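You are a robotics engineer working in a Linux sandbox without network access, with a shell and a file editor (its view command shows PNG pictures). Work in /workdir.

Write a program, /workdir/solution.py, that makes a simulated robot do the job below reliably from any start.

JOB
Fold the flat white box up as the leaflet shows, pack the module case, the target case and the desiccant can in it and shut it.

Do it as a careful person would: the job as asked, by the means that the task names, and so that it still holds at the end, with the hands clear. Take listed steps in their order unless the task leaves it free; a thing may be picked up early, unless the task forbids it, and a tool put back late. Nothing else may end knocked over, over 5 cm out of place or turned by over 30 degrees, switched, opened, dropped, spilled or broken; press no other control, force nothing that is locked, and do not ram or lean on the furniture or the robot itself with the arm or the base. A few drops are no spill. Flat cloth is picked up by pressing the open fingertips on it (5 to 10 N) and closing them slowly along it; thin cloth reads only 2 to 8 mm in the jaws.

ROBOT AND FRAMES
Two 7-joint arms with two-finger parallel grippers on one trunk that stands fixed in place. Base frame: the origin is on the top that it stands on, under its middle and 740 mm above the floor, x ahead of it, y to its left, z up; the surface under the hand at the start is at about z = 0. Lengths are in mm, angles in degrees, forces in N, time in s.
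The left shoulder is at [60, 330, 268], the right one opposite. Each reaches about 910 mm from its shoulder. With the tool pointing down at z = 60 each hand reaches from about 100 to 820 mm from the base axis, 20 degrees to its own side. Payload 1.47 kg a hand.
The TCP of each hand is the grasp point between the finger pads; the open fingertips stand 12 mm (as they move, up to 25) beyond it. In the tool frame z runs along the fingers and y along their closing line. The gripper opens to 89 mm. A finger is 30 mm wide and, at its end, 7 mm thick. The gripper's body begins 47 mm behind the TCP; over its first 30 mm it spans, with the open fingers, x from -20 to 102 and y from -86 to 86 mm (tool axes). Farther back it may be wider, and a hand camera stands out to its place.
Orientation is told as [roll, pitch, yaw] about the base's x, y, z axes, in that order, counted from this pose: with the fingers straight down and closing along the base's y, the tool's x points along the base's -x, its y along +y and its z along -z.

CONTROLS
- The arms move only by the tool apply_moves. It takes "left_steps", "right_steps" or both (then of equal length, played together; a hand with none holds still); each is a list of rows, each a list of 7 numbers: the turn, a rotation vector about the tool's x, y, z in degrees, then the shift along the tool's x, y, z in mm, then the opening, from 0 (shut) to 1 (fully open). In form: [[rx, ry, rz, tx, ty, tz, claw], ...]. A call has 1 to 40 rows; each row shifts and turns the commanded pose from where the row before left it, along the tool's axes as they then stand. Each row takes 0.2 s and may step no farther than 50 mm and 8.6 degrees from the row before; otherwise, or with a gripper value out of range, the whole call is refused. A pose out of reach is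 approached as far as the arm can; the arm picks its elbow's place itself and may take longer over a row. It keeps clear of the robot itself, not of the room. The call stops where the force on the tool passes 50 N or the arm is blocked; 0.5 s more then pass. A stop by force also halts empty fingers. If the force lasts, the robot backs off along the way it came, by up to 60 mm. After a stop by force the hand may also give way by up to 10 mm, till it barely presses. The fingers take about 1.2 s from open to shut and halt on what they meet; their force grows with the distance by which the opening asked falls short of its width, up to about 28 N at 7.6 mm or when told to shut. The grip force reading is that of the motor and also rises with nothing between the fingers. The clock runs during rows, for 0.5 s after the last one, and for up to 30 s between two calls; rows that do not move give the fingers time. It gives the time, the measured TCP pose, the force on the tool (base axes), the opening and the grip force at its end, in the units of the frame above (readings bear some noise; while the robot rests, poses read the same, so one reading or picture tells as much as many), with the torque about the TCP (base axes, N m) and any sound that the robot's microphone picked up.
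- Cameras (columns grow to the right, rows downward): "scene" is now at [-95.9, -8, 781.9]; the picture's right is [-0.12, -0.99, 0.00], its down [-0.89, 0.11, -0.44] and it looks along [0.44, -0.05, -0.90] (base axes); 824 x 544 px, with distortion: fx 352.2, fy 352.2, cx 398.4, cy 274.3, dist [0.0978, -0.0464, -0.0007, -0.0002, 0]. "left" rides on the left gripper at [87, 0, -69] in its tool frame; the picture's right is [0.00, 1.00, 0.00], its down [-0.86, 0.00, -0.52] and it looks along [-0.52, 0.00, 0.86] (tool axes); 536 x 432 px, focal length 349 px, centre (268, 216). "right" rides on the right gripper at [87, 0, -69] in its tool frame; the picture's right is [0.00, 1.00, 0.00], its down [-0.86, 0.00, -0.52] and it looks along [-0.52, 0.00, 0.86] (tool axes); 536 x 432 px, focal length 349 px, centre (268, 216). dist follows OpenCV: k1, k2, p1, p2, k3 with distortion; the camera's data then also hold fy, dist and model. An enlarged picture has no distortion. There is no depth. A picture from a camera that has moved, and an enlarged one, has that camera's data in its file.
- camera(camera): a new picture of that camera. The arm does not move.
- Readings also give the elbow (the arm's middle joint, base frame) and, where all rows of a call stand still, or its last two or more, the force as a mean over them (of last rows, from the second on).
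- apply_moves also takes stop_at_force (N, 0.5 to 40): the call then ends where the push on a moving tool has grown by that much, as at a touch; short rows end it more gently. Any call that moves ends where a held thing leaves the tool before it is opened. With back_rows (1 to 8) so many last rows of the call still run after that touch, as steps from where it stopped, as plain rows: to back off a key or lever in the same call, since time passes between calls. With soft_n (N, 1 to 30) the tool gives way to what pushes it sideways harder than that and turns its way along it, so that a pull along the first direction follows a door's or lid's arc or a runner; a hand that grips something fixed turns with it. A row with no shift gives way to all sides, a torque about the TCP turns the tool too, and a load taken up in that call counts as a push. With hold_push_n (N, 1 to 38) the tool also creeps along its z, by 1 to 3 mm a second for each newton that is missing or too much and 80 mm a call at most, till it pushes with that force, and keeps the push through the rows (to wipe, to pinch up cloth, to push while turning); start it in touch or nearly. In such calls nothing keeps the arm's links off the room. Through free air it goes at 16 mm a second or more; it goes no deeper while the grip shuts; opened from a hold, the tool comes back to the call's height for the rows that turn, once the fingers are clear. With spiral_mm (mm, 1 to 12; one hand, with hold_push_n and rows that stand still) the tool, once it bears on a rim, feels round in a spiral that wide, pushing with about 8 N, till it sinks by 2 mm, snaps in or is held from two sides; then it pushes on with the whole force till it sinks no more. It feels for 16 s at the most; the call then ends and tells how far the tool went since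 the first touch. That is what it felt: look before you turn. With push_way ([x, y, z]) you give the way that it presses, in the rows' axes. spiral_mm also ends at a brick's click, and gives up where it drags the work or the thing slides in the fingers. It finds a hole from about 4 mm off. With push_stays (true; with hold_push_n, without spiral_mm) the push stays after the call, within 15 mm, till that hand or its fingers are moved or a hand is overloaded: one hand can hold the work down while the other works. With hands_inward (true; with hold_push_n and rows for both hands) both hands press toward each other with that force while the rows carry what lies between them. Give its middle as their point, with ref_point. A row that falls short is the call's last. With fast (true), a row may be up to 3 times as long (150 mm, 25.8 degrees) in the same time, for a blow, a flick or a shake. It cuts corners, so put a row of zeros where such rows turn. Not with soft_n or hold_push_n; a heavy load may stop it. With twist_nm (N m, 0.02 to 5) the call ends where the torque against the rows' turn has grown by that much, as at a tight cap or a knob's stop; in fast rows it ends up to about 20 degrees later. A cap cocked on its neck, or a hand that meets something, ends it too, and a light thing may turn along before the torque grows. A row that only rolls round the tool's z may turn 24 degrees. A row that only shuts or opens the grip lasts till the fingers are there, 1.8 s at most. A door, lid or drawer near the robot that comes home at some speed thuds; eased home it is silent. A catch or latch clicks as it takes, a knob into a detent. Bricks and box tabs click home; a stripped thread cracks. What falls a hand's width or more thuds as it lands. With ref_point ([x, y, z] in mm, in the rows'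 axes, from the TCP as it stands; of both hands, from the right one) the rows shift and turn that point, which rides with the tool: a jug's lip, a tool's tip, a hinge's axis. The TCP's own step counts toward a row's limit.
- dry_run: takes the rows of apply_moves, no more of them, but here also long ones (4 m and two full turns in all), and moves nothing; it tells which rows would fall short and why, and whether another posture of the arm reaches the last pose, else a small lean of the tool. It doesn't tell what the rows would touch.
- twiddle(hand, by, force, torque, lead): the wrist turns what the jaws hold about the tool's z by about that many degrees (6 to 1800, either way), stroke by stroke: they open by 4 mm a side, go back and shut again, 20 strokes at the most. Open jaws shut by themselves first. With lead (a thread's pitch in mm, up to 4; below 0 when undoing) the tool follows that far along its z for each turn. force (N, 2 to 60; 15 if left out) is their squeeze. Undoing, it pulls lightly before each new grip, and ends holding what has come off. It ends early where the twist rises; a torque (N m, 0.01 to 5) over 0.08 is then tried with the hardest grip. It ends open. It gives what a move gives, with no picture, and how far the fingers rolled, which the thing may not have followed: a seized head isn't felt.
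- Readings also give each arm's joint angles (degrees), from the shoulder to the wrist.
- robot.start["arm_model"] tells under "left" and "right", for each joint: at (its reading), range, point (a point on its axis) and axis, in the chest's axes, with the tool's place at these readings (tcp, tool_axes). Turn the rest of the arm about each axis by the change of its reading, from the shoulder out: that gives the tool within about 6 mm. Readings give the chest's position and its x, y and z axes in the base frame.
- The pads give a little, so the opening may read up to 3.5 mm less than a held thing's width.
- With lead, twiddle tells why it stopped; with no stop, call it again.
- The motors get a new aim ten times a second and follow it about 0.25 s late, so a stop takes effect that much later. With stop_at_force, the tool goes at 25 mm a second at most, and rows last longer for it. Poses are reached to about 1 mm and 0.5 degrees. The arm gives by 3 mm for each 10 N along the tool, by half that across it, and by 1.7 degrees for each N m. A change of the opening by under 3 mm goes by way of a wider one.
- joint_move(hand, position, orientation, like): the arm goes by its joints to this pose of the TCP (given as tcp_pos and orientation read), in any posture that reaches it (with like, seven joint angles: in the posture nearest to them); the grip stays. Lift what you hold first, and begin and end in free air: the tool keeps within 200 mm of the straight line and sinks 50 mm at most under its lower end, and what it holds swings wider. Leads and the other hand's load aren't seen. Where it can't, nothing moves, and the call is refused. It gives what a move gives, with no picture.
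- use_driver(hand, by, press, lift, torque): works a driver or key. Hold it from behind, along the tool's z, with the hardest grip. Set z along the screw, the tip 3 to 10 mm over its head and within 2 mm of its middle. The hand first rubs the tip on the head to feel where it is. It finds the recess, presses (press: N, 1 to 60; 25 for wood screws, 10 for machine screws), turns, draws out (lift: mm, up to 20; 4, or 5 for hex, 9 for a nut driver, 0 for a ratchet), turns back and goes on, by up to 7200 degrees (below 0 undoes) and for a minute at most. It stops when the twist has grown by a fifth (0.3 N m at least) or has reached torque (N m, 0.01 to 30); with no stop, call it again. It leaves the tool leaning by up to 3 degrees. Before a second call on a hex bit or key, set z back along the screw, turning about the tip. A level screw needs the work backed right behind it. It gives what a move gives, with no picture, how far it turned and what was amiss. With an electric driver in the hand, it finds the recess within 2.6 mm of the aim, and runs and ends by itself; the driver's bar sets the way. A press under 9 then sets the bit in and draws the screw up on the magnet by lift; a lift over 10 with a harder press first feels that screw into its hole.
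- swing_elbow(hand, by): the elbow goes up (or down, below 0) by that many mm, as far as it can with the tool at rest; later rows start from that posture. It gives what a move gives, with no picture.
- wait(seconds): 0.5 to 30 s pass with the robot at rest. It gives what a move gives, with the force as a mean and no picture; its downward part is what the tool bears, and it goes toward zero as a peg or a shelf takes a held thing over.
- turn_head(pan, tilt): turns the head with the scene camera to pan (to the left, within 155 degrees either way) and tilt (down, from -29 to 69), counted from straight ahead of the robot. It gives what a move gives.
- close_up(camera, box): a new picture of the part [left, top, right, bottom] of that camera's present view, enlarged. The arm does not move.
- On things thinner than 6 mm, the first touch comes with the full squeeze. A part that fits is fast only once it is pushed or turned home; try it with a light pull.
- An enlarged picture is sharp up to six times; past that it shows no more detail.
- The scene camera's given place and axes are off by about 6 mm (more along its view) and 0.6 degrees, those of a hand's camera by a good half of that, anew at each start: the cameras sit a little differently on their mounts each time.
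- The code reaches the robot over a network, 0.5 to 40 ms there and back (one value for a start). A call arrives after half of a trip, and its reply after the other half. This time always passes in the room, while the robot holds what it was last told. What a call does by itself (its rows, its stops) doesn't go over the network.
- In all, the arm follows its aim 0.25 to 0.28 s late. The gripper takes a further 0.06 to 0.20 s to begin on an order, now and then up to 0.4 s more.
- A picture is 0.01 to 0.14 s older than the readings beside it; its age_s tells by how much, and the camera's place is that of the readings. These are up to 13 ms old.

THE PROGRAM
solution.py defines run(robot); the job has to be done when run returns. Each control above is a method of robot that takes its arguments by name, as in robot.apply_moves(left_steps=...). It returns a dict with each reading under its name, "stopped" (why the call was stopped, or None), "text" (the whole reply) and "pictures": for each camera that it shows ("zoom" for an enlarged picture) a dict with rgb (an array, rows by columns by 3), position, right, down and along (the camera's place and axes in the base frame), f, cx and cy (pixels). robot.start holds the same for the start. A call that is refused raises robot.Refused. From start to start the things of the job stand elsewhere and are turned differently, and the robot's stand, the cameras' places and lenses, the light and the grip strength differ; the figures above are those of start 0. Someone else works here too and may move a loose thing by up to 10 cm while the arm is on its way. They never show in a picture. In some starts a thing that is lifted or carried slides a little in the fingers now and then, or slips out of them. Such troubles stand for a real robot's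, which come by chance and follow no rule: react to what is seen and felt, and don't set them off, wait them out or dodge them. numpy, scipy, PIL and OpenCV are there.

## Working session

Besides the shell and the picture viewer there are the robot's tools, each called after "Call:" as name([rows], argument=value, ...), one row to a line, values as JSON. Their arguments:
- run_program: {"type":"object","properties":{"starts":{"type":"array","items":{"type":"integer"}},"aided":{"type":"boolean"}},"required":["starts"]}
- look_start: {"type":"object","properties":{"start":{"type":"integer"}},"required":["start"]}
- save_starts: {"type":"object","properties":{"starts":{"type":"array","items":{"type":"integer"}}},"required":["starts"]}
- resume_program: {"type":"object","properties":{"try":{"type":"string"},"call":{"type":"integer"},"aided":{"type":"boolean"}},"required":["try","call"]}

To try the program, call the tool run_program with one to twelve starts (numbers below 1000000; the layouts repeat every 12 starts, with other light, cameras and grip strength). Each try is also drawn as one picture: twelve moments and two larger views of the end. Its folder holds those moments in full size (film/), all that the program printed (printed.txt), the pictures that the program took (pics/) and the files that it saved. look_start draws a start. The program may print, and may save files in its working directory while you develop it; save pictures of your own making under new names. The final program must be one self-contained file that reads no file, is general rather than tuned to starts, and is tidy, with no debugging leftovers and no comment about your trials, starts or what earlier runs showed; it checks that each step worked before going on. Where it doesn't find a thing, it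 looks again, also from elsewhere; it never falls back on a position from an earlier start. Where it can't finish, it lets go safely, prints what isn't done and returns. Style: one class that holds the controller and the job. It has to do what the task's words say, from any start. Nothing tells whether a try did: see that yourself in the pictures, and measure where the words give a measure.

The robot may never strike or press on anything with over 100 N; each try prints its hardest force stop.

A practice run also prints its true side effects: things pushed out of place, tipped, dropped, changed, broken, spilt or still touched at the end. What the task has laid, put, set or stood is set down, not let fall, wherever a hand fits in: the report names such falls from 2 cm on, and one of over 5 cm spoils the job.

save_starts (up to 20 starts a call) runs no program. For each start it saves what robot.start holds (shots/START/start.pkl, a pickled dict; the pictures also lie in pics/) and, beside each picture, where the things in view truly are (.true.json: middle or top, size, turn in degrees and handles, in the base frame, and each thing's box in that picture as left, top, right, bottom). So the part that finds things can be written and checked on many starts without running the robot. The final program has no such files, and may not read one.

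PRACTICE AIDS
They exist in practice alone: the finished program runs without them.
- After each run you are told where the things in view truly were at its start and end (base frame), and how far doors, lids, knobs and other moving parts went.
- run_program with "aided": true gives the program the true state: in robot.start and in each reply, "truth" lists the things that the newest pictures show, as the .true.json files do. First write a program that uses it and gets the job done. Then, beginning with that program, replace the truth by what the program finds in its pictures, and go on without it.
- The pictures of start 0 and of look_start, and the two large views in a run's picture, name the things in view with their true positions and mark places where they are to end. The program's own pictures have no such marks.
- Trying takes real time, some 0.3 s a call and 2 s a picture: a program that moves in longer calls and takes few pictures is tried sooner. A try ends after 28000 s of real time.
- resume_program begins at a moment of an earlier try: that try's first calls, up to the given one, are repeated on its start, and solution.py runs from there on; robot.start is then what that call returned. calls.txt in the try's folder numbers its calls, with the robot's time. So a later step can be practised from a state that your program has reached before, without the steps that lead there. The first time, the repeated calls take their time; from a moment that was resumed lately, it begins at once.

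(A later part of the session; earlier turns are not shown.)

Call:
run_program(starts=[0], aided=true)

```text
start 0: the program crashed; ended at 2 s after 10 calls; force stops 0; side effects: none; picture: runs/002_start0/film.png
truly, at the start (base frame, mm): flat white box middle [139.0, 170.0, 2.0], turned -176.0 degrees; module case middle [517.0, -288.0, 10.0], turned -38.0 degrees; flat white box inside top [140.0, 168.0, 3.0], turned -176.0 degrees; target case middle [329.0, -383.0, 11.0], turned -169.0 degrees; desiccant can middle [308.0, -312.0, 14.0], turned -43.0 degrees; leaflet middle [448.0, 248.0, 133.0], turned -84.0 degrees; flat white box left back ear middle [252.0, 77.0, 2.0], turned to 0.0 degrees (shut 90.0, open 0.0); flat white box left lid wing middle [249.0, -23.0, 2.0], turned to 0.0 degrees (shut 90.0, open 0.0); flat white box left side middle [245.0, 177.0, 2.0], turned to 0.0 degrees (shut 90.0, open 0.0); flat white box back wall middle [146.0, 69.0, 2.0], turned to -0.0 degrees (shut 90.0, open 0.0); hex key middle [499.0, -152.0, 1.0], turned -78.0 degrees; flat white box lid middle [153.0, -27.0, 2.0], turned to 0.0 degrees (shut 90.0, open 0.0); flat white box left front ear middle [238.0, 279.0, 2.0], turned to 0.0 degrees (shut 90.0, open 0.0); flat white box lid flap middle [159.0, -118.0, 2.0], turned to 0.0 degrees (shut 90.0, open 0.0)
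truly, at the end (base frame, mm): flat white box middle [139.0, 170.0, 2.0], turned -176.0 degrees; module case middle [517.0, -288.0, 10.0], turned -38.0 degrees; flat white box inside top [140.0, 168.0, 3.0], turned -176.0 degrees; target case middle [329.0, -383.0, 11.0], turned -169.0 degrees; desiccant can middle [308.0, -312.0, 14.0], turned -43.0 degrees; flat white box left lid wing middle [249.0, -23.0, 2.0], turned to 0.0 degrees (shut 90.0, open 0.0); flat white box left back ear middle [252.0, 77.0, 2.0], turned to 0.0 degrees (shut 90.0, open 0.0); flat white box lid middle [153.0, -27.0, 2.0], turned to 0.0 degrees (shut 90.0, open 0.0); flat white box lid flap middle [159.0, -118.0, 2.0], turned to 0.0 degrees (shut 90.0, open 0.0); flat white box back wall middle [146.0, 69.0, 2.0], turned to -0.0 degrees (shut 90.0, open 0.0); leaflet middle [448.0, 248.0, 133.0], turned -84.0 degrees; hex key middle [499.0, -152.0, 1.0], turned -78.0 degrees; flat white box left side middle [245.0, 177.0, 2.0], turned to 0.0 degrees (shut 90.0, open 0.0); hex key middle [259.0, -212.0, 2.0], turned -104.0 degrees
truly, parts that move: flat white box left back ear turns from 90 (shut) to 0 (open) degrees: 0 at the start, 0 to 0 on the way, 0 at the end; flat white box left lid wing turns from 90 (shut) to 0 (open) degrees: 0 at the start, 0 to 0 on the way, 0 at the end; flat white box left side turns from 90 (shut) to 0 (open) degrees: 0 at the start, 0 to 0 on the way, 0 at the end; flat white box back wall turns from 90 (shut) to 0 (open) degrees: -0 at the start, -0 to -0 on the way, -0 at the end; flat white box lid turns from 90 (shut) to 0 (open) degrees: 0 at the start, 0 to 0 on the way, 0 at the end; flat white box left front ear turns from 90 (shut) to 0 (open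) degrees: 0 at the start, 0 to 0 on the way, 0 at the end; flat white box lid flap turns from 90 (shut) to 0 (open) degrees: 0 at the start, 0 to 0 on the way, 0 at the end
ht_elbow: [75.0, -287.4, 559.1]
left joints allow a turn about the tool's z of: [50.0, -350.0]
chest position: [0.1, 0.0, 268.1]
chest axes: [[1.0, 0.0, 0.0], [0.0, 1.0, 0.0], [0.0, 0.0, 1.0]]
head pan, tilt: [-7.1, 63.9]
dict_keys(['stopped', 'text', 'time_s', 'left_tcp_pos', 'left_orientation', 'left_force', 'left_moment', 'left_width', 'left_finger_force', 'left_joint angles', 'left_elbow', 'right_tcp_pos', 'right_orientation', 'right_force', 'right_moment', 'right_width', 'right_finger_force', 'right_joint angles', 'right_elbow', "left joints allow a turn about the tool's z of", 'chest position', 'chest axes', 'head pan, tilt', 'truth', 'pictures']) dict_keys([])
{'position': array([-95.9,  -8. , 781.9]), 'right': array([-0.1244, -0.9922,  0.    ]), 'down': array([-0.8911,  0.1118, -0.4399]), 'along': array([ 0.4364, -0.0547, -0.8981]), 'f': 2697.4, 'cx': 2184.2, 'cy': 1040.5, 'age_s': 0.025, 'rgb': (543, 824, 3)}
{'position': array([-95.9,  -8. , 781.9]), 'right': array([-0.1244, -0.9922,  0.    ]), 'down': array([-0.8911,  0.1118, -0.4399]), 'along': array([ 0.4365, -0.0547, -0.8981]), 'f': 1937.7, 'cx': 1112.6, 'cy': 859.7, 'age_s': 0.022, 'rgb': (543, 824, 3)}
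{'position': array([-95.9,  -8. , 781.9]), 'right': array([-0.1244, -0.9922,  0.    ]), 'down': array([-0.8911,  0.1118, -0.4399]), 'along': array([ 0.4364, -0.0547, -0.8981]), 'f': 2207.2, 'cx': 1674.2, 'cy': 663.7, 'age_s': 0.028, 'rgb': (543, 824, 3)}
{'position': array([-95.9,  -8. , 781.9]), 'right': array([-0.1244, -0.9922,  0.    ]), 'down': array([-0.8911,  0.1118, -0.4399]), 'along': array([ 0.4364, -0.0547, -0.8981]), 'f': 2378.7, 'cx': 1114.3, 'cy': 749.9, 'age_s': 0.025, 'rgb': (543, 824, 3)}
{'position': array([-95.9,  -8. , 781.9]), 'right': array([-0.1244, -0.9922,  0.    ]), 'down': array([-0.8911,  0.1118, -0.4399]), 'along': array([ 0.4364, -0.0547, -0.8981]), 'f': 1405.2, 'cx': 956.7, 'cy': 377.9, 'age_s': 0.032, 'rgb': (543, 824, 3)}
Traceback (most recent call last):
  File "solution.py", line 25, in run
    p,R=pose(r,'left')
        ~~~~^^^^^^^^^^
  File "solution.py", line 5, in pose
    return np.array(r[h+'_tcp_pos'],float), Rot.from_euler('xyz',r[h+'_orientation'],degrees=True).as_matrix()@R0
                    ~^^^^^^^^^^^^^^
KeyError: 'left_tcp_pos'
```

```bash
cd /workdir; ls -R runs/002_start0; cat runs/002_start0/calls.txt; head -30 runs/002_start0/printed.txt
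```

```text
runs/002_start0:
calls.txt
film
film.png
pics
printed.txt
solution.py

runs/002_start0/film:
00_0s.png
01_0s.png
02_0s.png
03_0s.png
04_0s.png
05_0s.png
06_2s.png
07_2s.png
08_2s.png
09_2s.png
10_2s.png
11_2s.png

runs/002_start0/pics:
000_left.json
000_left.png
000_right.json
000_right.png
000_scene.json
000_scene.png
002_zoom.json
002_zoom.png
003_zoom.json
003_zoom.png
004_zoom.json
004_zoom.png
005_zoom.json
005_zoom.png
006_zoom.json
006_zoom.png
007_zoom.json
007_zoom.png
008_zoom.json
008_zoom.png
009_zoom.json
009_zoom.png
010_zoom.json
010_zoom.png
1 1.4 s apply_moves
2 1.4 s close_up
3 1.4 s close_up
4 1.4 s close_up
5 1.5 s close_up
6 1.5 s close_up
7 1.6 s close_up
8 1.6 s close_up
9 1.6 s close_up
10 1.7 s close_up
time_s: 1.4
left_tcp_pos: [300.5, -20.8, 400.2]
left_orientation: [0.2, -0.1, 0.0]
left_force: [0.0, 0.1, 0.3]
left_moment: [0.01, -0.01, 0.02]
left_width: 88.7
left_finger_force: 0.0
left_joint angles: [38.0, -9.0, 15.7, 97.9, 2.3, 90.8, -126.5]
left_elbow: [55.9, 316.6, 567.2]
right_tcp_pos: [467.0, -461.6, 327.0]
right_orientation: [0.0, 0.0, 0.0]
right_force: [0.5, -0.6, 0.6]
right_moment: [-0.03, 0.02, 0.02]
right_width: 88.8
right_finger_force: 0.0
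right_joint angles: [-64.3, -13.8, 41.0, 111.2, 9.1, 79.3, 154.2]
right_elbow: [75.0, -287.4, 559.1]
left joints allow a turn about the tool's z of: [50.0, -350.0]
chest position: [0.1, 0.0, 268.1]
chest axes: [[1.0, 0.0, 0.0], [0.0, 1.0, 0.0], [0.0, 0.0, 1.0]]
head pan, tilt: [-7.1, 63.9]
dict_keys(['stopped', 'text', 'time_s', 'left_tcp_pos', 'left_orientation', 'left_force', 'left_moment', 'left_width', 'left_finger_force', 'left_joint angles', 'left_elbow', 'right_tcp_pos', 'right_orientation', 'right_force', 'right_moment', 'right_width', 'right_finger_force', 'right_joint angles', 'right_elbow', "left joints allow a turn about the tool's z of", 'chest position', 'chest axes', 'head pan, tilt', 'truth', 'pictures']) dict_keys([])
{'position': array([-95.9,  -8. , 781.9]), 'right': array([-0.1244, -0.9922,  0.    ]), 'down': array([-0.8911,  0.1118, -0.4399]), 'along': array([ 0.4364, -0.0547, -0.8981]), 'f': 2697.4, 'cx': 2184.2, 'cy': 1040.5, 'age_s': 0.025, 'rgb': (543, 824, 3)}
{'position': array([-95.9,  -8. , 781.9]), 'right': array([-0.1244, -0.9922,  0.    ]), 'down': array([-0.8911,  0.1118, -0.4399]), 'along': array([ 0.4365, -0.0547, -0.8981]), 'f': 1937.7, 'cx': 1112.6, 'cy': 859.7, 'age_s': 0.022, 'rgb': (543, 824, 3)}
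{'position': array([-95.9,  -8. , 781.9]), 'right': array([-0.1244, -0.9922,  0.    ]), 'down': array([-0.8911,  0.1118, -0.4399]), 'along': array([ 0.4364, -0.0547, -0.8981]), 'f': 2207.2, 'cx': 1674.2, 'cy': 663.7, 'age_s': 0.028, 'rgb': (543, 824, 3)}
{'position': array([-95.9,  -8. , 781.9]), 'right': array([-0.1244, -0.9922,  0.    ]), 'down': array([-0.8911,  0.1118, -0.4399]), 'along': array([ 0.4364, -0.0547, -0.8981]), 'f': 2378.7, 'cx': 1114.3, 'cy': 749.9, 'age_s': 0.025, 'rgb': (543, 824, 3)}
{'position': array([-95.9,  -8. , 781.9]), 'right': array([-0.1244, -0.9922,  0.    ]), 'down': array([-0.8911,  0.1118, -0.4399]), 'along': array([ 0.4364, -0.0547, -0.8981]), 'f': 1405.2, 'cx': 956.7, 'cy': 377.9, 'age_s': 0.032, 'rgb': (543, 824, 3)}
Traceback (most recent call last):
```

View /workdir/runs/002_start0/film.png

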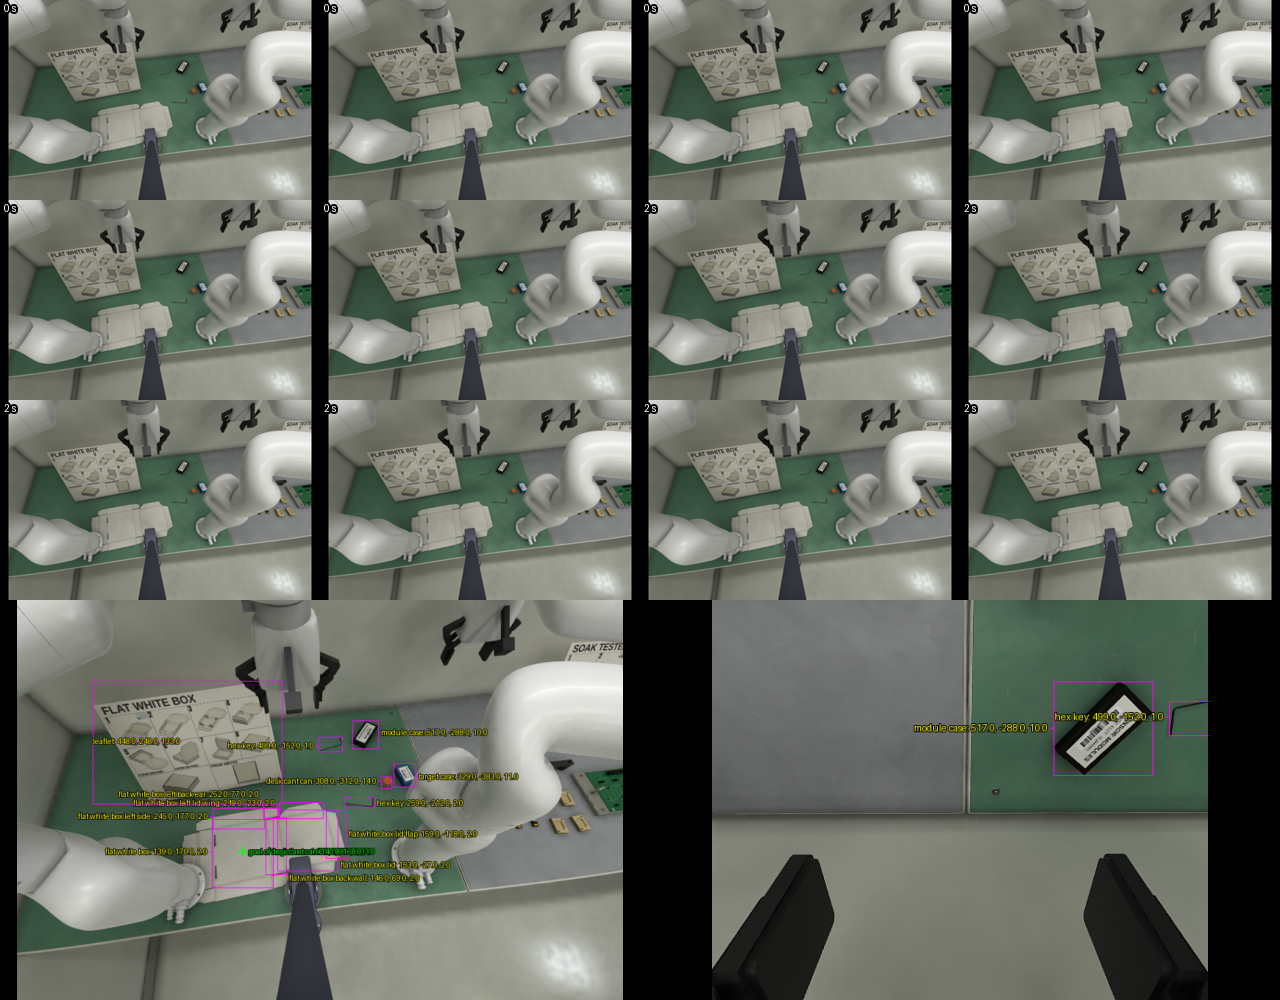

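View /workdir/runs/002_start0/pics/002_zoom.png

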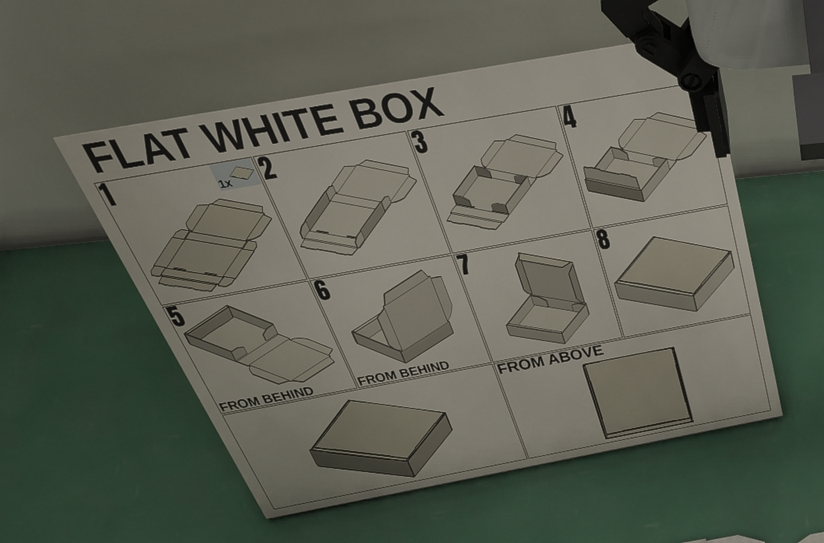

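```bash
cd /workdir; cat > mont.py <<'EOF'
import sys,cv2,numpy as np,glob,os
# usage: mont.py out cols scale files...
out=sys.argv[1];cols=int(sys.argv[2]);sc=float(sys.argv[3]);fs=sys.argv[4:]
ims=[]
for f in fs:
    im=cv2.imread(f); im=cv2.resize(im,None,fx=sc,fy=sc,interpolation=cv2.INTER_AREA)
    cv2.putText(im,os.path.basename(f)[:-4],(3,14),0,0.5,(0,255,255),1); ims.append(im)
H=max(i.shape[0] for i in ims);W=max(i.shape[1] for i in ims)
rows=(len(ims)+cols-1)//cols
g=np.zeros((rows*H,cols*W,3),np.uint8)
for k,im in enumerate(ims): g[k//cols*H:k//cols*H+im.shape[0],k%cols*W:k%cols*W+im.shape[1]]=im
cv2.imwrite(out,g)
EOF
python3 mont.py pics/m.png 2 1 runs/002_start0/pics/00[3-6]_zoom.png
```

```text
(no output)
```

View /workdir/pics/m.png

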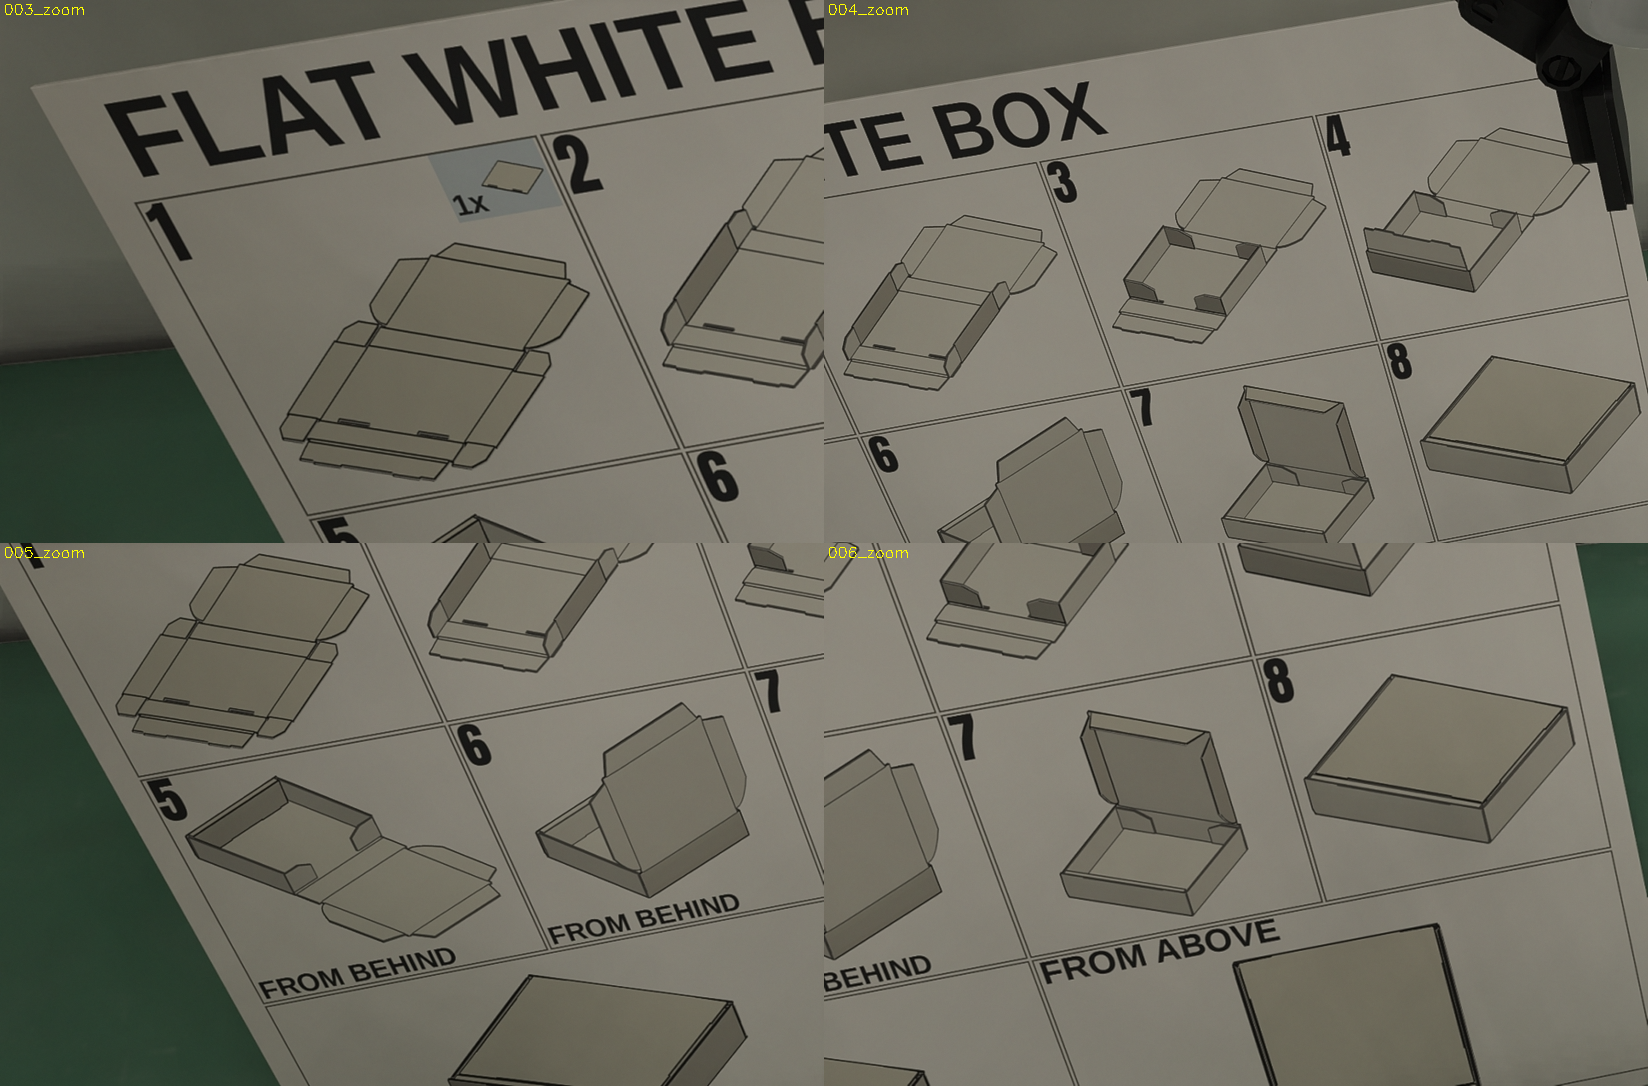

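View /workdir/runs/002_start0/pics/008_zoom.png

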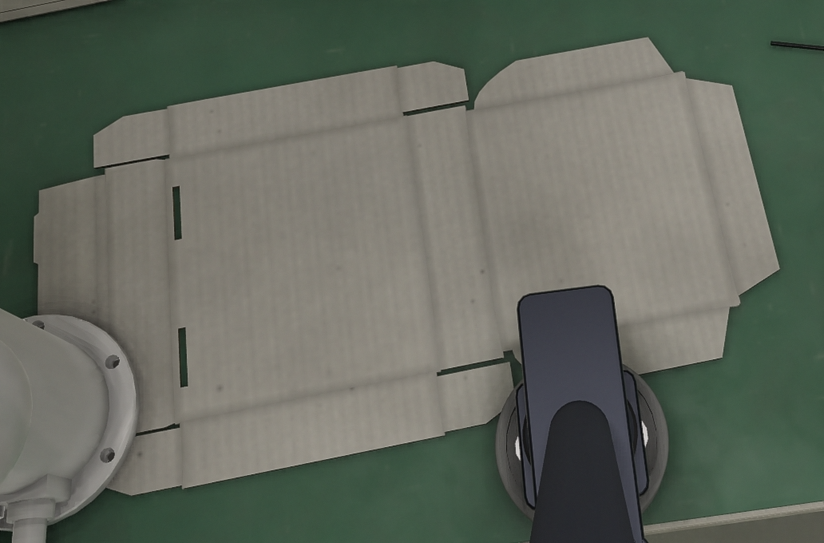

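```bash
cd /workdir; cat > lib.py <<'EOF'
import numpy as np, cv2, pickle, json
from scipy.spatial.transform import Rotation as Rot
np.set_printoptions(precision=1,suppress=True,linewidth=150)
DOWN=np.diag([-1.,1,-1])
def E(r,p,y): return Rot.from_euler('xyz',[r,p,y],degrees=True).as_matrix()@DOWN
def V(*a): return np.array(a,float)
def turn(axis,deg): return Rot.from_rotvec(np.array(axis,float)/np.linalg.norm(axis)*deg,degrees=True).as_matrix()
HANDS=('left','right')
class Ctl:
    def __init__(s,robot):
        s.robot=robot; s.r=robot.start; s.n=0; s.T={}
        s.cmd={h:s.pose(h) for h in HANDS}
        s.claw={h:min(1,max(0,s.r[h+'_width']/89)) for h in HANDS}
        for h in HANDS:
            if s.claw[h]<.02: s.claw[h]=0
        s.note(robot.start)
    def note(s,r):
        for t in r.get('truth') or []: s.T[t['name'].replace('flat white box','B')]=t
    def call(s,name,**k):
        r=getattr(s.robot,name)(**k); s.n+=1
        if 'left_tcp_pos' in r: s.r=r
        s.note(r)
        return r
    def pose(s,h): return V(*s.r[h+'_tcp_pos']),E(*s.r[h+'_orientation'])
    def force(s,h): return V(*s.r[h+'_force'])
    def show(s,tag,*hs):
        for h in hs: print(f"[{s.n}] {tag} {h[0]} p",s.r[h+'_tcp_pos'],'o',s.r[h+'_orientation'],'F',s.r[h+'_force'],'w',s.r[h+'_width'],'d',s.pose(h)[0]-s.cmd[h][0],s.r['stopped'] or '')
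    def path(s,paths,mm=40,deg=8,**opt):
        """paths: hand -> list of (p,R,claw)"""
        L=max(len(v) for v in paths.values()); rows={h:[] for h in paths}; ends=[]
        cur={h:(*s.cmd[h],s.claw[h]) for h in paths}
        for i in range(L):
            tgt={}
            for h in paths:
                w=paths[h][min(i,len(paths[h])-1)]
                tgt[h]=tuple(c if x is None else x for x,c in zip(w,cur[h]))
            n=1
            for h in paths:
                rv=Rot.from_matrix(cur[h][1].T@tgt[h][1]).as_rotvec(degrees=True)
                n=max(n,int(np.ceil(np.linalg.norm(tgt[h][0]-cur[h][0])/mm-1e-6)),int(np.ceil(np.linalg.norm(rv)/deg-1e-6)))
            for k in range(n): ends.append({})
            for h in paths:
                p,R,c=cur[h]; rv=Rot.from_matrix(R.T@tgt[h][1]).as_rotvec(degrees=True)/n; d=(tgt[h][0]-p)/n
                for k in range(n):
                    ck=c+(tgt[h][2]-c)*(k+1)/n
                    rows[h].append([float(x) for x in (*rv,*(R.T@d),ck)])
                    R=R@Rot.from_rotvec(rv,degrees=True).as_matrix(); p=p+d
                    ends[k-n][h]=(p,R,ck)
                cur[h]=tgt[h]
        for a in range(0,len(ends),40):
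            r=s.call('apply_moves',**{h+'_steps':rows[h][a:a+40] for h in paths},**opt)
            e=ends[min(a+40,len(ends))-1]
            for h in paths:
                s.cmd[h]=s.pose(h) if r['stopped'] else e[h][:2]; s.claw[h]=e[h][2]
            if r['stopped']: break
        return r
    def go(s,h,p=None,R=None,claw=None,**k): return s.path({h:[(p,R,claw)]},**k)
    def cam(s,c): return s.call('camera',camera=c)['pictures'][c]
    def zoom(s,c,box): return s.call('close_up',camera=c,box=[int(b) for b in box])['pictures']['zoom']
    def angles(s): print('   ',{k[2:]:v['now'] for k,v in s.T.items() if 'now' in v}, s.T['B']['centre'],s.T['B']['yaw'],s.T['B']['tilt'])
EOF
cat > mk.sh <<'EOF'
#!/bin/bash
cd /workdir; cat lib.py $1 > solution.py
EOF
chmod +x mk.sh
cat > e1.py <<'EOF'
def run(robot):
    c=Ctl(robot)
    c.go('left',V(300,-60,380)); 
    c.go('left',V(200,-150,330),E(0,31,-90)); c.show('a','left')
    c.cam('left'); 
    for y in (20,-100,-220):
        c.go('left',V(215+(y+40-29)*0.23,y,150),E(0,31,-103)); c.show('a','left'); c.cam('left'); c.zoom('left',[0,0,536,290])
    for k,v in c.T.items(): print(k,{a:b for a,b in v.items() if a not in('name','box','moves')})
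    # look at the right hand
    c.go('left',V(250,0,300),E(0,0,-90))
    c.go('left',V(250,-20,290),E(0,-59,-90)); c.show('a','left')
    c.go('right',V(330,-300,300),E(0,0,90))
    c.go('right',V(250,-150,150),E(0,0,90)); c.show('a','right')
    for cl in (1,0.5,0.25,0):
        c.go('right',claw=cl); c.show('a','right'); c.zoom('left',[0,0,536,432]); 
    c.zoom('left',[188,180,348,310])
    c.go('right',R=E(0,0,0)); c.show('a','right');c.zoom('left',[0,0,536,432]); c.zoom('left',[188,180,348,310])
    print(c.r['text'])
    c.go('left',V(250,100,300),E(0,0,-90))
    c.go('right',V(380,-310,150),E(0,0,90))
    c.go('right',V(370,-300,40))
    for cl in (0,.25,.5):
        c.go('right',claw=cl)
        c.go('right',V(370,-300,0),mm=2,stop_at_force=3); c.show('touch','right'); print(c.r['text'][:400])
        c.call('wait',seconds=1); c.show('w','right')
        for i in range(3):
            c.go('right',c.cmd['right'][0]-V(0,0,1)); c.show('d','right')
        c.go('right',V(370,-300,35)); c.show('up','right')
EOF
./mk.sh e1.py
```

```text
(no output)
```

Call:
run_program(starts=[7], aided=true)

```text
start 7: the program ran to its end; ended at 55 s after 52 calls; force stops 0; side effects: pressed on wally- with the arm or base; picture: runs/003_start7/film.png
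truly, at the start (base frame, mm): flat white box middle [215.0, 29.0, 2.0], turned 167.0 degrees; module case middle [398.0, -433.0, 10.0], turned 74.0 degrees; flat white box inside top [214.0, 27.0, 3.0], turned 167.0 degrees; target case middle [289.0, -375.0, 11.0], turned -14.0 degrees; desiccant can middle [332.0, -224.0, 14.0], turned -134.0 degrees; leaflet middle [504.0, -22.0, 133.0], turned -93.0 degrees; flat white box left back ear middle [296.0, -92.0, 2.0], turned to 0.0 degrees (shut 90.0, open 0.0); flat white box left side middle [318.0, 6.0, 2.0], turned to 0.0 degrees (shut 90.0, open 0.0); flat white box left lid wing middle [266.0, -187.0, 2.0], turned to 0.0 degrees (shut 90.0, open 0.0); flat white box left front ear middle [340.0, 106.0, 2.0], turned to 0.0 degrees (shut 90.0, open 0.0); hex key middle [499.0, -352.0, 1.0], turned -78.0 degrees; flat white box back wall middle [193.0, -70.0, 2.0], turned to -0.0 degrees (shut 90.0, open 0.0); hex key middle [259.0, -412.0, 2.0], turned -104.0 degrees; flat white box lid middle [172.0, -164.0, 2.0], turned to 0.0 degrees (shut 90.0, open 0.0); flat white box front wall middle [237.0, 128.0, 2.0], turned to -0.0 degrees (shut 90.0, open 0.0); flat white box wall top middle [242.0, 150.0, 2.0], turned to 0.0 degrees (shut 90.0, open 0.0)
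truly, at the end (base frame, mm): flat white box middle [215.0, 29.0, 2.0], turned 167.0 degrees; module case middle [398.0, -433.0, 10.0], turned 74.0 degrees; flat white box inside top [214.0, 27.0, 3.0], turned 167.0 degrees; target case middle [289.0, -375.0, 11.0], turned -14.0 degrees; desiccant can middle [332.0, -224.0, 14.0], turned -134.0 degrees; hex key middle [499.0, -352.0, 1.0], turned -78.0 degrees; flat white box left lid wing middle [266.0, -187.0, 2.0], turned to 0.0 degrees (shut 90.0, open 0.0); hex key middle [259.0, -412.0, 2.0], turned -104.0 degrees; flat white box left back ear middle [296.0, -92.0, 2.0], turned to 0.0 degrees (shut 90.0, open 0.0); flat white box lid flap middle [152.0, -253.0, 2.0], turned to 0.0 degrees (shut 90.0, open 0.0); flat white box lid middle [172.0, -164.0, 2.0], turned to 0.0 degrees (shut 90.0, open 0.0); flat white box back wall middle [193.0, -70.0, 2.0], turned to -0.0 degrees (shut 90.0, open 0.0); flat white box left side middle [318.0, 6.0, 2.0], turned to 0.0 degrees (shut 90.0, open 0.0); flat white box front wall middle [237.0, 128.0, 2.0], turned to -0.0 degrees (shut 90.0, open 0.0); leaflet middle [504.0, -22.0, 133.0], turned -93.0 degrees; flat white box right side middle [111.0, 52.0, 2.0], turned to 0.0 degrees (shut 90.0, open 0.0)
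truly, parts that move: flat white box left back ear turns from 90 (shut) to 0 (open) degrees: 0 at the start, 0 to 0 on the way, 0 at the end; flat white box left side turns from 90 (shut) to 0 (open) degrees: 0 at the start, 0 to 0 on the way, 0 at the end; flat white box left lid wing turns from 90 (shut) to 0 (open) degrees: 0 at the start, 0 to 0 on the way, 0 at the end; flat white box left front ear turns from 90 (shut) to 0 (open) degrees: 0 at the start, 0 to 0 on the way, 0 at the end; flat white box back wall turns from 90 (shut) to 0 (open) degrees: -0 at the start, -0 to -0 on the way, -0 at the end; flat white box lid turns from 90 (shut) to 0 (open) degrees: 0 at the start, 0 to 0 on the way, 0 at the end; flat white box front wall turns from 90 (shut) to 0 (open) degrees: -0 at the start, -0 to -0 on the way, -0 at the end; flat white box wall top turns from 90 (shut) to 0 (open) degrees: 0 at the start, 0 to 0 on the way, 0 at the end
.6  0.1] 
[40] touch r p [370.0, -300.4, 25.1] o [-0.1, 0.1, 89.8] F [-0.9, -0.3, 1.4] w 21.7 d [0. 0. 0.] stopped in row 7 (right hand): the force on the tool changed by as much as was asked; the commanded pose now lies on the row's line, as far along as the tool got
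time_s: 42.5
left_tcp_pos: [227.8, 27.4, 291.4]
left_orientation: [5.1, -8.3, -73.5]
left_force: [-0.6, -0.2, -0.2]
left_moment: [0.03, 0.0, 0.03]
left_width: 88.7
left_finger_force: 0.0
left_joint angles: [-61.7, 47.4, 140.3, 137.0, -35.9, 77.6, -159.6]
left_elbow: [179.5, 479.7, 497.6]
right_tcp_pos: [370.0, -300.4, 25.1]
right_orientation: [-0.1, 0.1, 89.8]
right_force: [-0.9, -0.3, 1.4]
right_
[41] w r p [370.3, -300.1, 25.1] o [-0.3, 0.1, 89.8] F [-0.5, 0.3, -0.3] w 21.7 d [0.3 0.3 0. ] 
[42] d r p [370.8, -300.4, 25.0] o [-0.1, 0.1, 89.7] F [-0.9, -0.2, 4.5] w 22.3 d [0.8 0.  0.9] 
[43] d r p [370.8, -300.4, 25.0] o [-0.1, 0.1, 89.7] F [-1.1, -0.2, 8.7] w 22.3 d [0.8 0.  1.9] 
[44] d r p [371.3, -300.4, 24.9] o [0.1, 0.0, 89.8] F [-5.8, -2.1, 16.8] w 23.3 d [1.3 0.  2.8] 
[45] up r p [369.3, -300.8, 33.7] o [-0.3, 0.1, 89.7] F [0.0, -0.5, -0.5] w 22.1 d [0. 0. 0.] stopped in row 1 (right hand): the held thing left the tool; the commanded pose is now the measured one
[47] touch r p [369.9, -300.2, 23.9] o [-0.2, 0.1, 89.7] F [0.0, 0.0, 0.6] w 44.0 d [0. 0. 0.] stopped in row 7 (right hand): the force on the tool changed by as much as was asked; the commanded pose now lies on the row's line, as far along as the tool got
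time_s: 50.5
left_tcp_pos: [227.8, 27.3, 291.4]
left_orientation: [5.1, -8.3, -73.5]
left_force: [-0.5, -0.1, 0.0]
left_moment: [0.01, 0.03, 0.02]
left_width: 88.7
left_finger_force: 0.0
left_joint angles: [-61.7, 47.4, 140.2, 137.0, -35.9, 77.6, -159.6]
left_elbow: [179.5, 479.7, 497.6]
right_tcp_pos: [369.9, -300.2, 23.9]
right_orientation: [-0.2, 0.1, 89.7]
right_force: [0.0, 0.0, 0.6]
right_mo
[48] w r p [369.9, -300.2, 23.9] o [-0.3, 0.1, 89.7] F [-0.2, -0.4, 1.2] w 44.0 d [0. 0. 0.] 
[49] d r p [369.8, -300.1, 23.8] o [-0.2, 0.1, 89.7] F [0.6, -2.0, 3.4] w 44.0 d [-0.1  0.1  0.9] 
[50] d r p [370.3, -300.1, 23.6] o [-0.1, 0.1, 89.8] F [-1.3, -1.9, 9.5] w 44.4 d [0.4 0.1 1.7] 
[51] d r p [370.8, -300.0, 23.4] o [0.2, 0.1, 89.8] F [-4.5, -2.3, 14.9] w 45.7 d [0.9 0.2 2.5] 
[52] up r p [368.8, -300.5, 29.4] o [-0.3, 0.1, 89.7] F [-1.1, -0.4, -0.2] w 43.9 d [0. 0. 0.] stopped in row 1 (right hand): the held thing left the tool; the commanded pose is now the measured one
```

```bash
cd /workdir; d=$(ls -d runs/* | tail -1); cut -c1-260 $d/printed.txt | head -75; ls $d/pics/*.png
```

```text
[2] a l p [225.1, -126.7, 342.7] o [5.1, 23.6, -65.3] F [0.8, -0.5, -0.1] w 88.7 d [25.1 23.3 12.7] 
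[4] a l p [204.7, 22.5, 145.3] o [6.9, 24.8, -77.2] F [-0.4, -0.7, 0.8] w 88.7 d [-17.4   2.5  -4.7] 
[7] a l p [223.6, -97.7, 157.7] o [6.8, 24.9, -77.1] F [-0.8, -0.4, 0.3] w 88.7 d [29.1  2.3  7.7] 
[10] a l p [242.2, -212.0, 170.2] o [6.8, 24.9, -77.1] F [-0.3, 0.0, 0.2] w 88.7 d [75.3  8.  20.2] 
B {'centre': [215.0, 29.0, 2.0], 'size': [173.0, 163.0, 3.0], 'yaw': 167.0, 'tilt': 0, 'foot_top_z': [0.0, 3.0]}
module case {'centre': [398.0, -433.0, 10.0], 'size': [104.0, 52.0, 20.0], 'yaw': 74.0, 'tilt': 0, 'foot_top_z': [0.0, 20.0]}
B inside {'top': [214.0, 27.0, 3.0], 'size': [146.0, 126.0], 'yaw': 167.0}
target case {'centre': [289.0, -375.0, 11.0], 'size': [70.0, 48.0, 22.0], 'yaw': -14.0, 'tilt': 0, 'foot_top_z': [0.0, 22.0]}
desiccant can {'centre': [332.0, -224.0, 14.0], 'size': [29.0, 29.0, 27.0], 'yaw': -134.0, 'tilt': 0, 'foot_top_z': [0.0, 27.0]}
leaflet {'centre': [504.0, -22.0, 133.0], 'size': [420.0, 193.0, 265.0], 'yaw': -93.0, 'tilt': 0, 'foot_top_z': [0.0, 265.0]}
B left back ear {'centre': [296.0, -92.0, 2.0], 'handles': [[285.0, -106.0, 2.0]], 'axis': [-0.98, 0.22, 0.0], 'pivot': [302.0, -70.0, 2.0], 'now': 0.0, 'shut_open': [90.0, 0.0]}
B left side {'centre': [318.0, 6.0, 2.0], 'axis': [-0.22, -0.98, 0.0], 'pivot': [299.0, 10.0, 2.0], 'now': 0.0, 'shut_open': [90.0, 0.0]}
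B left lid wing {'centre': [266.0, -187.0, 2.0], 'handles': [[272.0, -197.0, 2.0]], 'axis': [-0.22, -0.98, 0.0], 'pivot': [252.0, -181.0, 2.0], 'now': 0.0, 'shut_open': [90.0, 0.0]}
B left front ear {'centre': [340.0, 106.0, 2.0], 'handles': [[336.0, 126.0, 2.0]], 'axis': [0.98, -0.22, 0.0], 'pivot': [336.0, 82.0, 2.0], 'now': 0.0, 'shut_open': [90.0, 0.0]}
hex key {'centre': [499.0, -352.0, 1.0], 'size': [95.0, 36.0, 2.0], 'yaw': -78.0, 'tilt': 0, 'foot_top_z': [0.0, 3.0], 'handles': [[481.0, -346.0, 1.0]]}
B back wall {'centre': [193.0, -70.0, 2.0], 'axis': [-0.98, 0.22, 0.0], 'pivot': [197.0, -51.0, 2.0], 'now': -0.0, 'shut_open': [90.0, 0.0]}
B lid {'centre': [172.0, -164.0, 2.0], 'axis': [-0.98, 0.22, 0.0], 'pivot': [189.0, -89.0, 2.0], 'now': 0.0, 'shut_open': [90.0, 0.0]}
B front wall {'centre': [237.0, 128.0, 2.0], 'axis': [0.98, -0.22, 0.0], 'pivot': [233.0, 109.0, 2.0], 'now': -0.0, 'shut_open': [90.0, 0.0]}
B wall top {'centre': [242.0, 150.0, 2.0], 'axis': [0.98, -0.22, 0.0], 'pivot': [241.0, 147.0, 2.0], 'now': 0.0, 'shut_open': [90.0, 0.0]}
B right back ear {'centre': [90.0, -46.0, 2.0], 'handles': [[90.0, -63.0, 2.0]], 'axis': [-0.98, 0.22, 0.0], 'pivot': [94.0, -24.0, 2.0], 'now': 0.0, 'shut_open': [90.0, 0.0]}
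B lid flap {'centre': [152.0, -253.0, 2.0], 'handles': [[150.0, -260.0, 2.0]], 'axis': [-0.98, 0.22, 0.0], 'pivot': [155.0, -238.0, 2.0], 'now': 0.0, 'shut_open': [90.0, 0.0]}
B right lid wing {'centre': [77.0, -145.0, 2.0], 'handles': [[67.0, -151.0, 2.0]], 'axis': [0.22, 0.98, 0.0], 'pivot': [92.0, -146.0, 2.0], 'now': 0.0, 'shut_open': [90.0, 0.0]}
B right side {'centre': [111.0, 52.0, 2.0], 'axis': [0.22, 0.98, 0.0], 'pivot': [130.0, 48.0, 2.0], 'now': 0.0, 'shut_open': [90.0, 0.0]}
B right front ear {'centre': [134.0, 152.0, 2.0], 'handles': [[142.0, 169.0, 2.0]], 'axis': [0.98, -0.22, 0.0], 'pivot': [128.0, 129.0, 2.0], 'now': 0.0, 'shut_open': [90.0, 0.0]}
B inner wall {'centre': [247.0, 172.0, 2.0], 'handles': [[249.0, 183.0, 2.0]], 'axis': [0.98, -0.22, 0.0], 'pivot': [242.0, 153.0, 2.0], 'now': 0.0, 'shut_open': [90.0, 0.0]}
[14] a l p [219.7, 18.4, 290.5] o [6.0, -11.3, -68.6] F [0.7, -0.1, -0.5] w 88.7 d [0. 0. 0.] stopped in row 3 (left hand): the arm was blocked (upper arm on something outside); the commanded pose is now the measured one
[16] a r p [249.1, -149.9, 149.9] o [-0.1, 0.4, 90.1] F [0.0, 0.2, -0.1] w 88.9 d [-0.9  0.1 -0.1] 
[17] a r p [249.4, -150.1, 150.3] o [-0.1, 0.1, 90.1] F [-0.2, -0.3, -0.1] w 88.9 d [-0.6 -0.1  0.3] 
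[19] a r p [249.4, -150.0, 150.2] o [-0.1, 0.1, 90.1] F [0.8, -0.3, -0.7] w 44.4 d [-0.6 -0.   0.2] 
[21] a r p [249.4, -150.0, 150.2] o [-0.1, 0.1, 90.1] F [0.5, -0.2, 0.5] w 22.5 d [-0.6 -0.   0.2] 
[23] a r p [249.4, -150.0, 150.2] o [-0.1, 0.1, 90.1] F [-0.1, 0.4, 0.2] w 0.0 d [-0.6 -0.   0.2] 
[26] a r p [250.1, -150.2, 149.6] o [0.0, -0.3, -0.2] F [0.2, 0.8, 0.3] w 0.0 d [ 0.1 -0.2 -0.4] 
time_s: 25.9
left_tcp_pos: [219.4, 18.6, 290.6]
left_orientation: [6.0, -11.4, -68.6]
left_force: [-0.1, 0.1, -0.3]
left_moment: [0.0, 0.04, -0.02]
left_width: 88.7
left_finger_force: 0.0
left_joint angles: [-63.8, 46.1, 143.3, 139.0, -36.4, 74.1, -153.0]
left_elbow: [169.9, 478.2, 495.8]
right_tcp_pos: [250.1, -150.2, 149.6]
right_orientation: [0.0, -0.3, -0.2]
right_force: [0.2, 0.8, 0.3]
right_moment: [-0.01, 0.02, 0.01]
right_width: 0.0
right_finger_force: 18.7
right_joint angles: [-23.2, -74.6, 58.6, 158.1, 55.5, 86.3, 175.6]
right_elbow: [-173.8, -180.3, 370.5]
right joints allow a turn about the tool's z of: [0.0, -360.0]
chest position: [-0.1, -0.0, 267.9]
chest axes: [[1.0, 0.0, 0.0], [0.0, 1.0, 0.0], [0.0, 0.0, 1.0]]
hardest press of base, trunk or arm so far: 343 N
stops so far: 1
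[33] touch r p [370.6, -300.0, 24.5] o [-0.2, 0.1, 89.8] F [-0.1, -0.3, 0.7] w 0.0 d [0. 0. 0.] stopped in row 10 (right hand): the force on the tool changed by as much as was asked; the commanded pose now lies on the row's line, as far along as the tool got
time_s: 34.9
left_tcp_pos: [227.8, 27.4, 291.4]
left_orientation: [5.1, -8.3, -73.5]
left_force: [0.4, -0.4, 0.9]
left_moment: [-0.02, -0.01, -0.02]
left_width: 88.7
left_finger_force: 0.1
left_joint angles: [-61.7, 47.4, 140.3, 137.0, -35.9, 77.6, -159.6]
left_elbow: [179.5, 479.7, 497.6]
right_tcp_pos: [370.6, -300.0, 24.5]
right_orientation: [-0.2, 0.1, 89.8]
right_force: [-0.1, -0.3, 0.7]
righ
[34] w r p [370.6, -300.0, 24.5] o [-0.2, 0.1, 89.8] F [-0.7, -0.7, 1.9] w 0.0 d [0. 0. 0.] 
[35] d r p [370.7, -300.0, 24.5] o [-0.1, 0.1, 89.8] F [-2.9, -0.9, 7.0] w 0.0 d [0.1 0.  1. ] 
[36] d r p [370.8, -300.0, 24.4] o [0.1, 0.1, 89.9] F [-6.7, -1.2, 14.6] w 0.0 d [0.2 0.  1.9] 
[37] d r p [370.8, -300.0, 24.4] o [0.1, 0.0, 89.9] F [-9.6, -0.2, 20.7] w 0.0 d [0.2 0.  2.9] 
[38] up r p [369.8, -300.6, 35.1] o [-0.3, 0.1, 89.7] F [0.8, -0.2, -0.3] w 0.0 d [-0.2 -0.6  0.1] 
[40] touch r p [370.0, -300.4, 25.1] o [-0.1, 0.1, 89.8] F [-0.9, -0.3, 1.4] w 21.7 d [0. 0. 0.] stopped in row 7 (right hand): the force on the tool changed by as much as was asked; the commanded pose now lies on the row's line, as far along as the tool got
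time_s: 42.5
runs/003_start7/pics/000_left.png
runs/003_start7/pics/000_right.png
runs/003_start7/pics/000_scene.png
runs/003_start7/pics/003_left.png
runs/003_start7/pics/006_left.png
runs/003_start7/pics/007_zoom.png
runs/003_start7/pics/009_left.png
runs/003_start7/pics/010_zoom.png
runs/003_start7/pics/012_left.png
runs/003_start7/pics/013_zoom.png
runs/003_start7/pics/021_zoom.png
runs/003_start7/pics/023_zoom.png
runs/003_start7/pics/025_zoom.png
runs/003_start7/pics/027_zoom.png
runs/003_start7/pics/028_zoom.png
runs/003_start7/pics/031_zoom.png
runs/003_start7/pics/032_zoom.png
```

View /workdir/runs/003_start7/film.png

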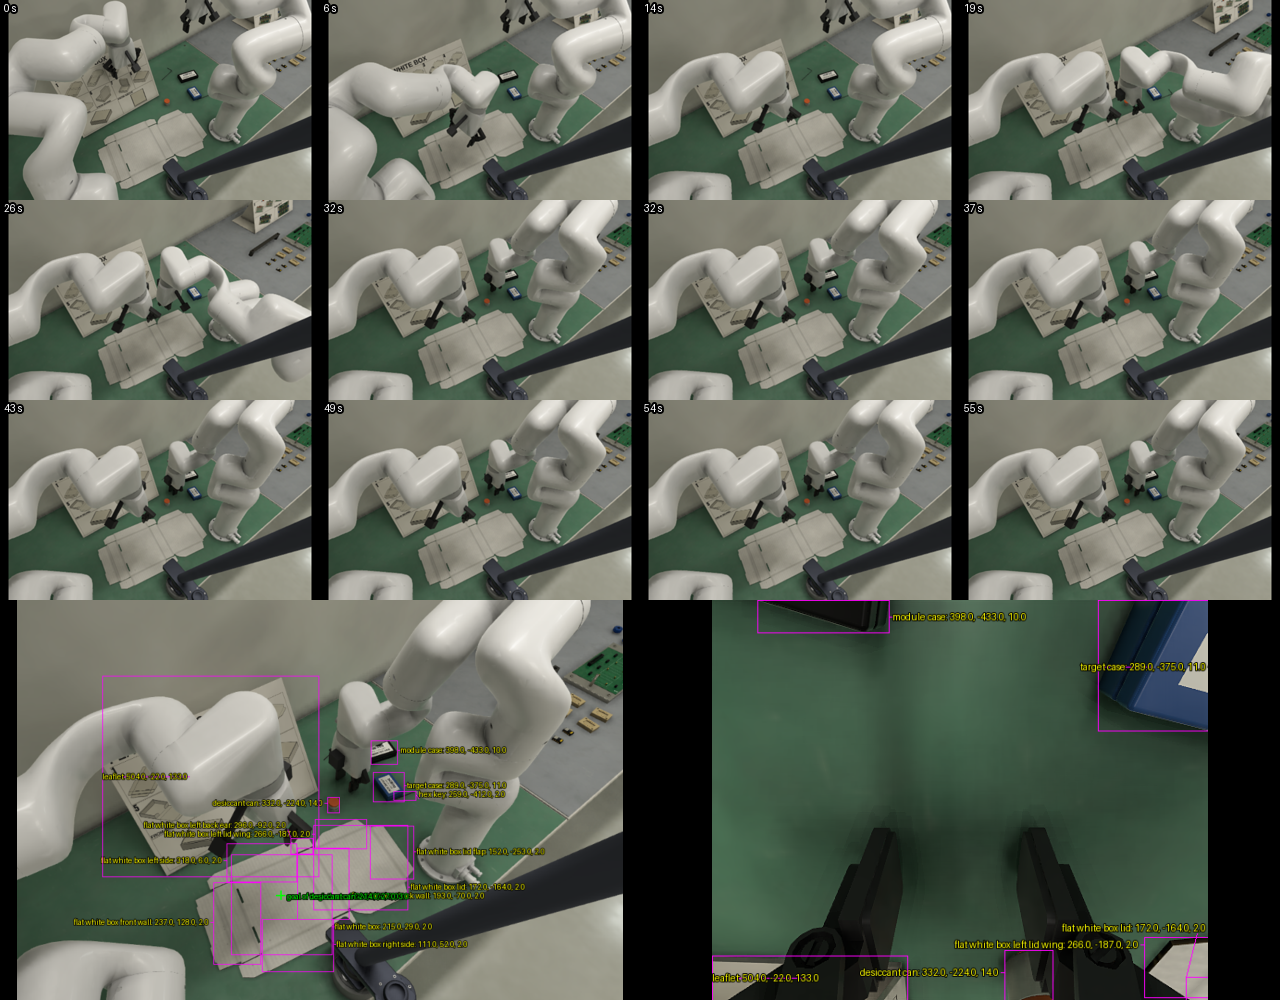

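```bash
cd /workdir; python3 mont.py pics/m.png 3 1 runs/003_start7/pics/{003_left,006_left,009_left,012_left,021_zoom,028_zoom}.png
```

```text
(no output)
```

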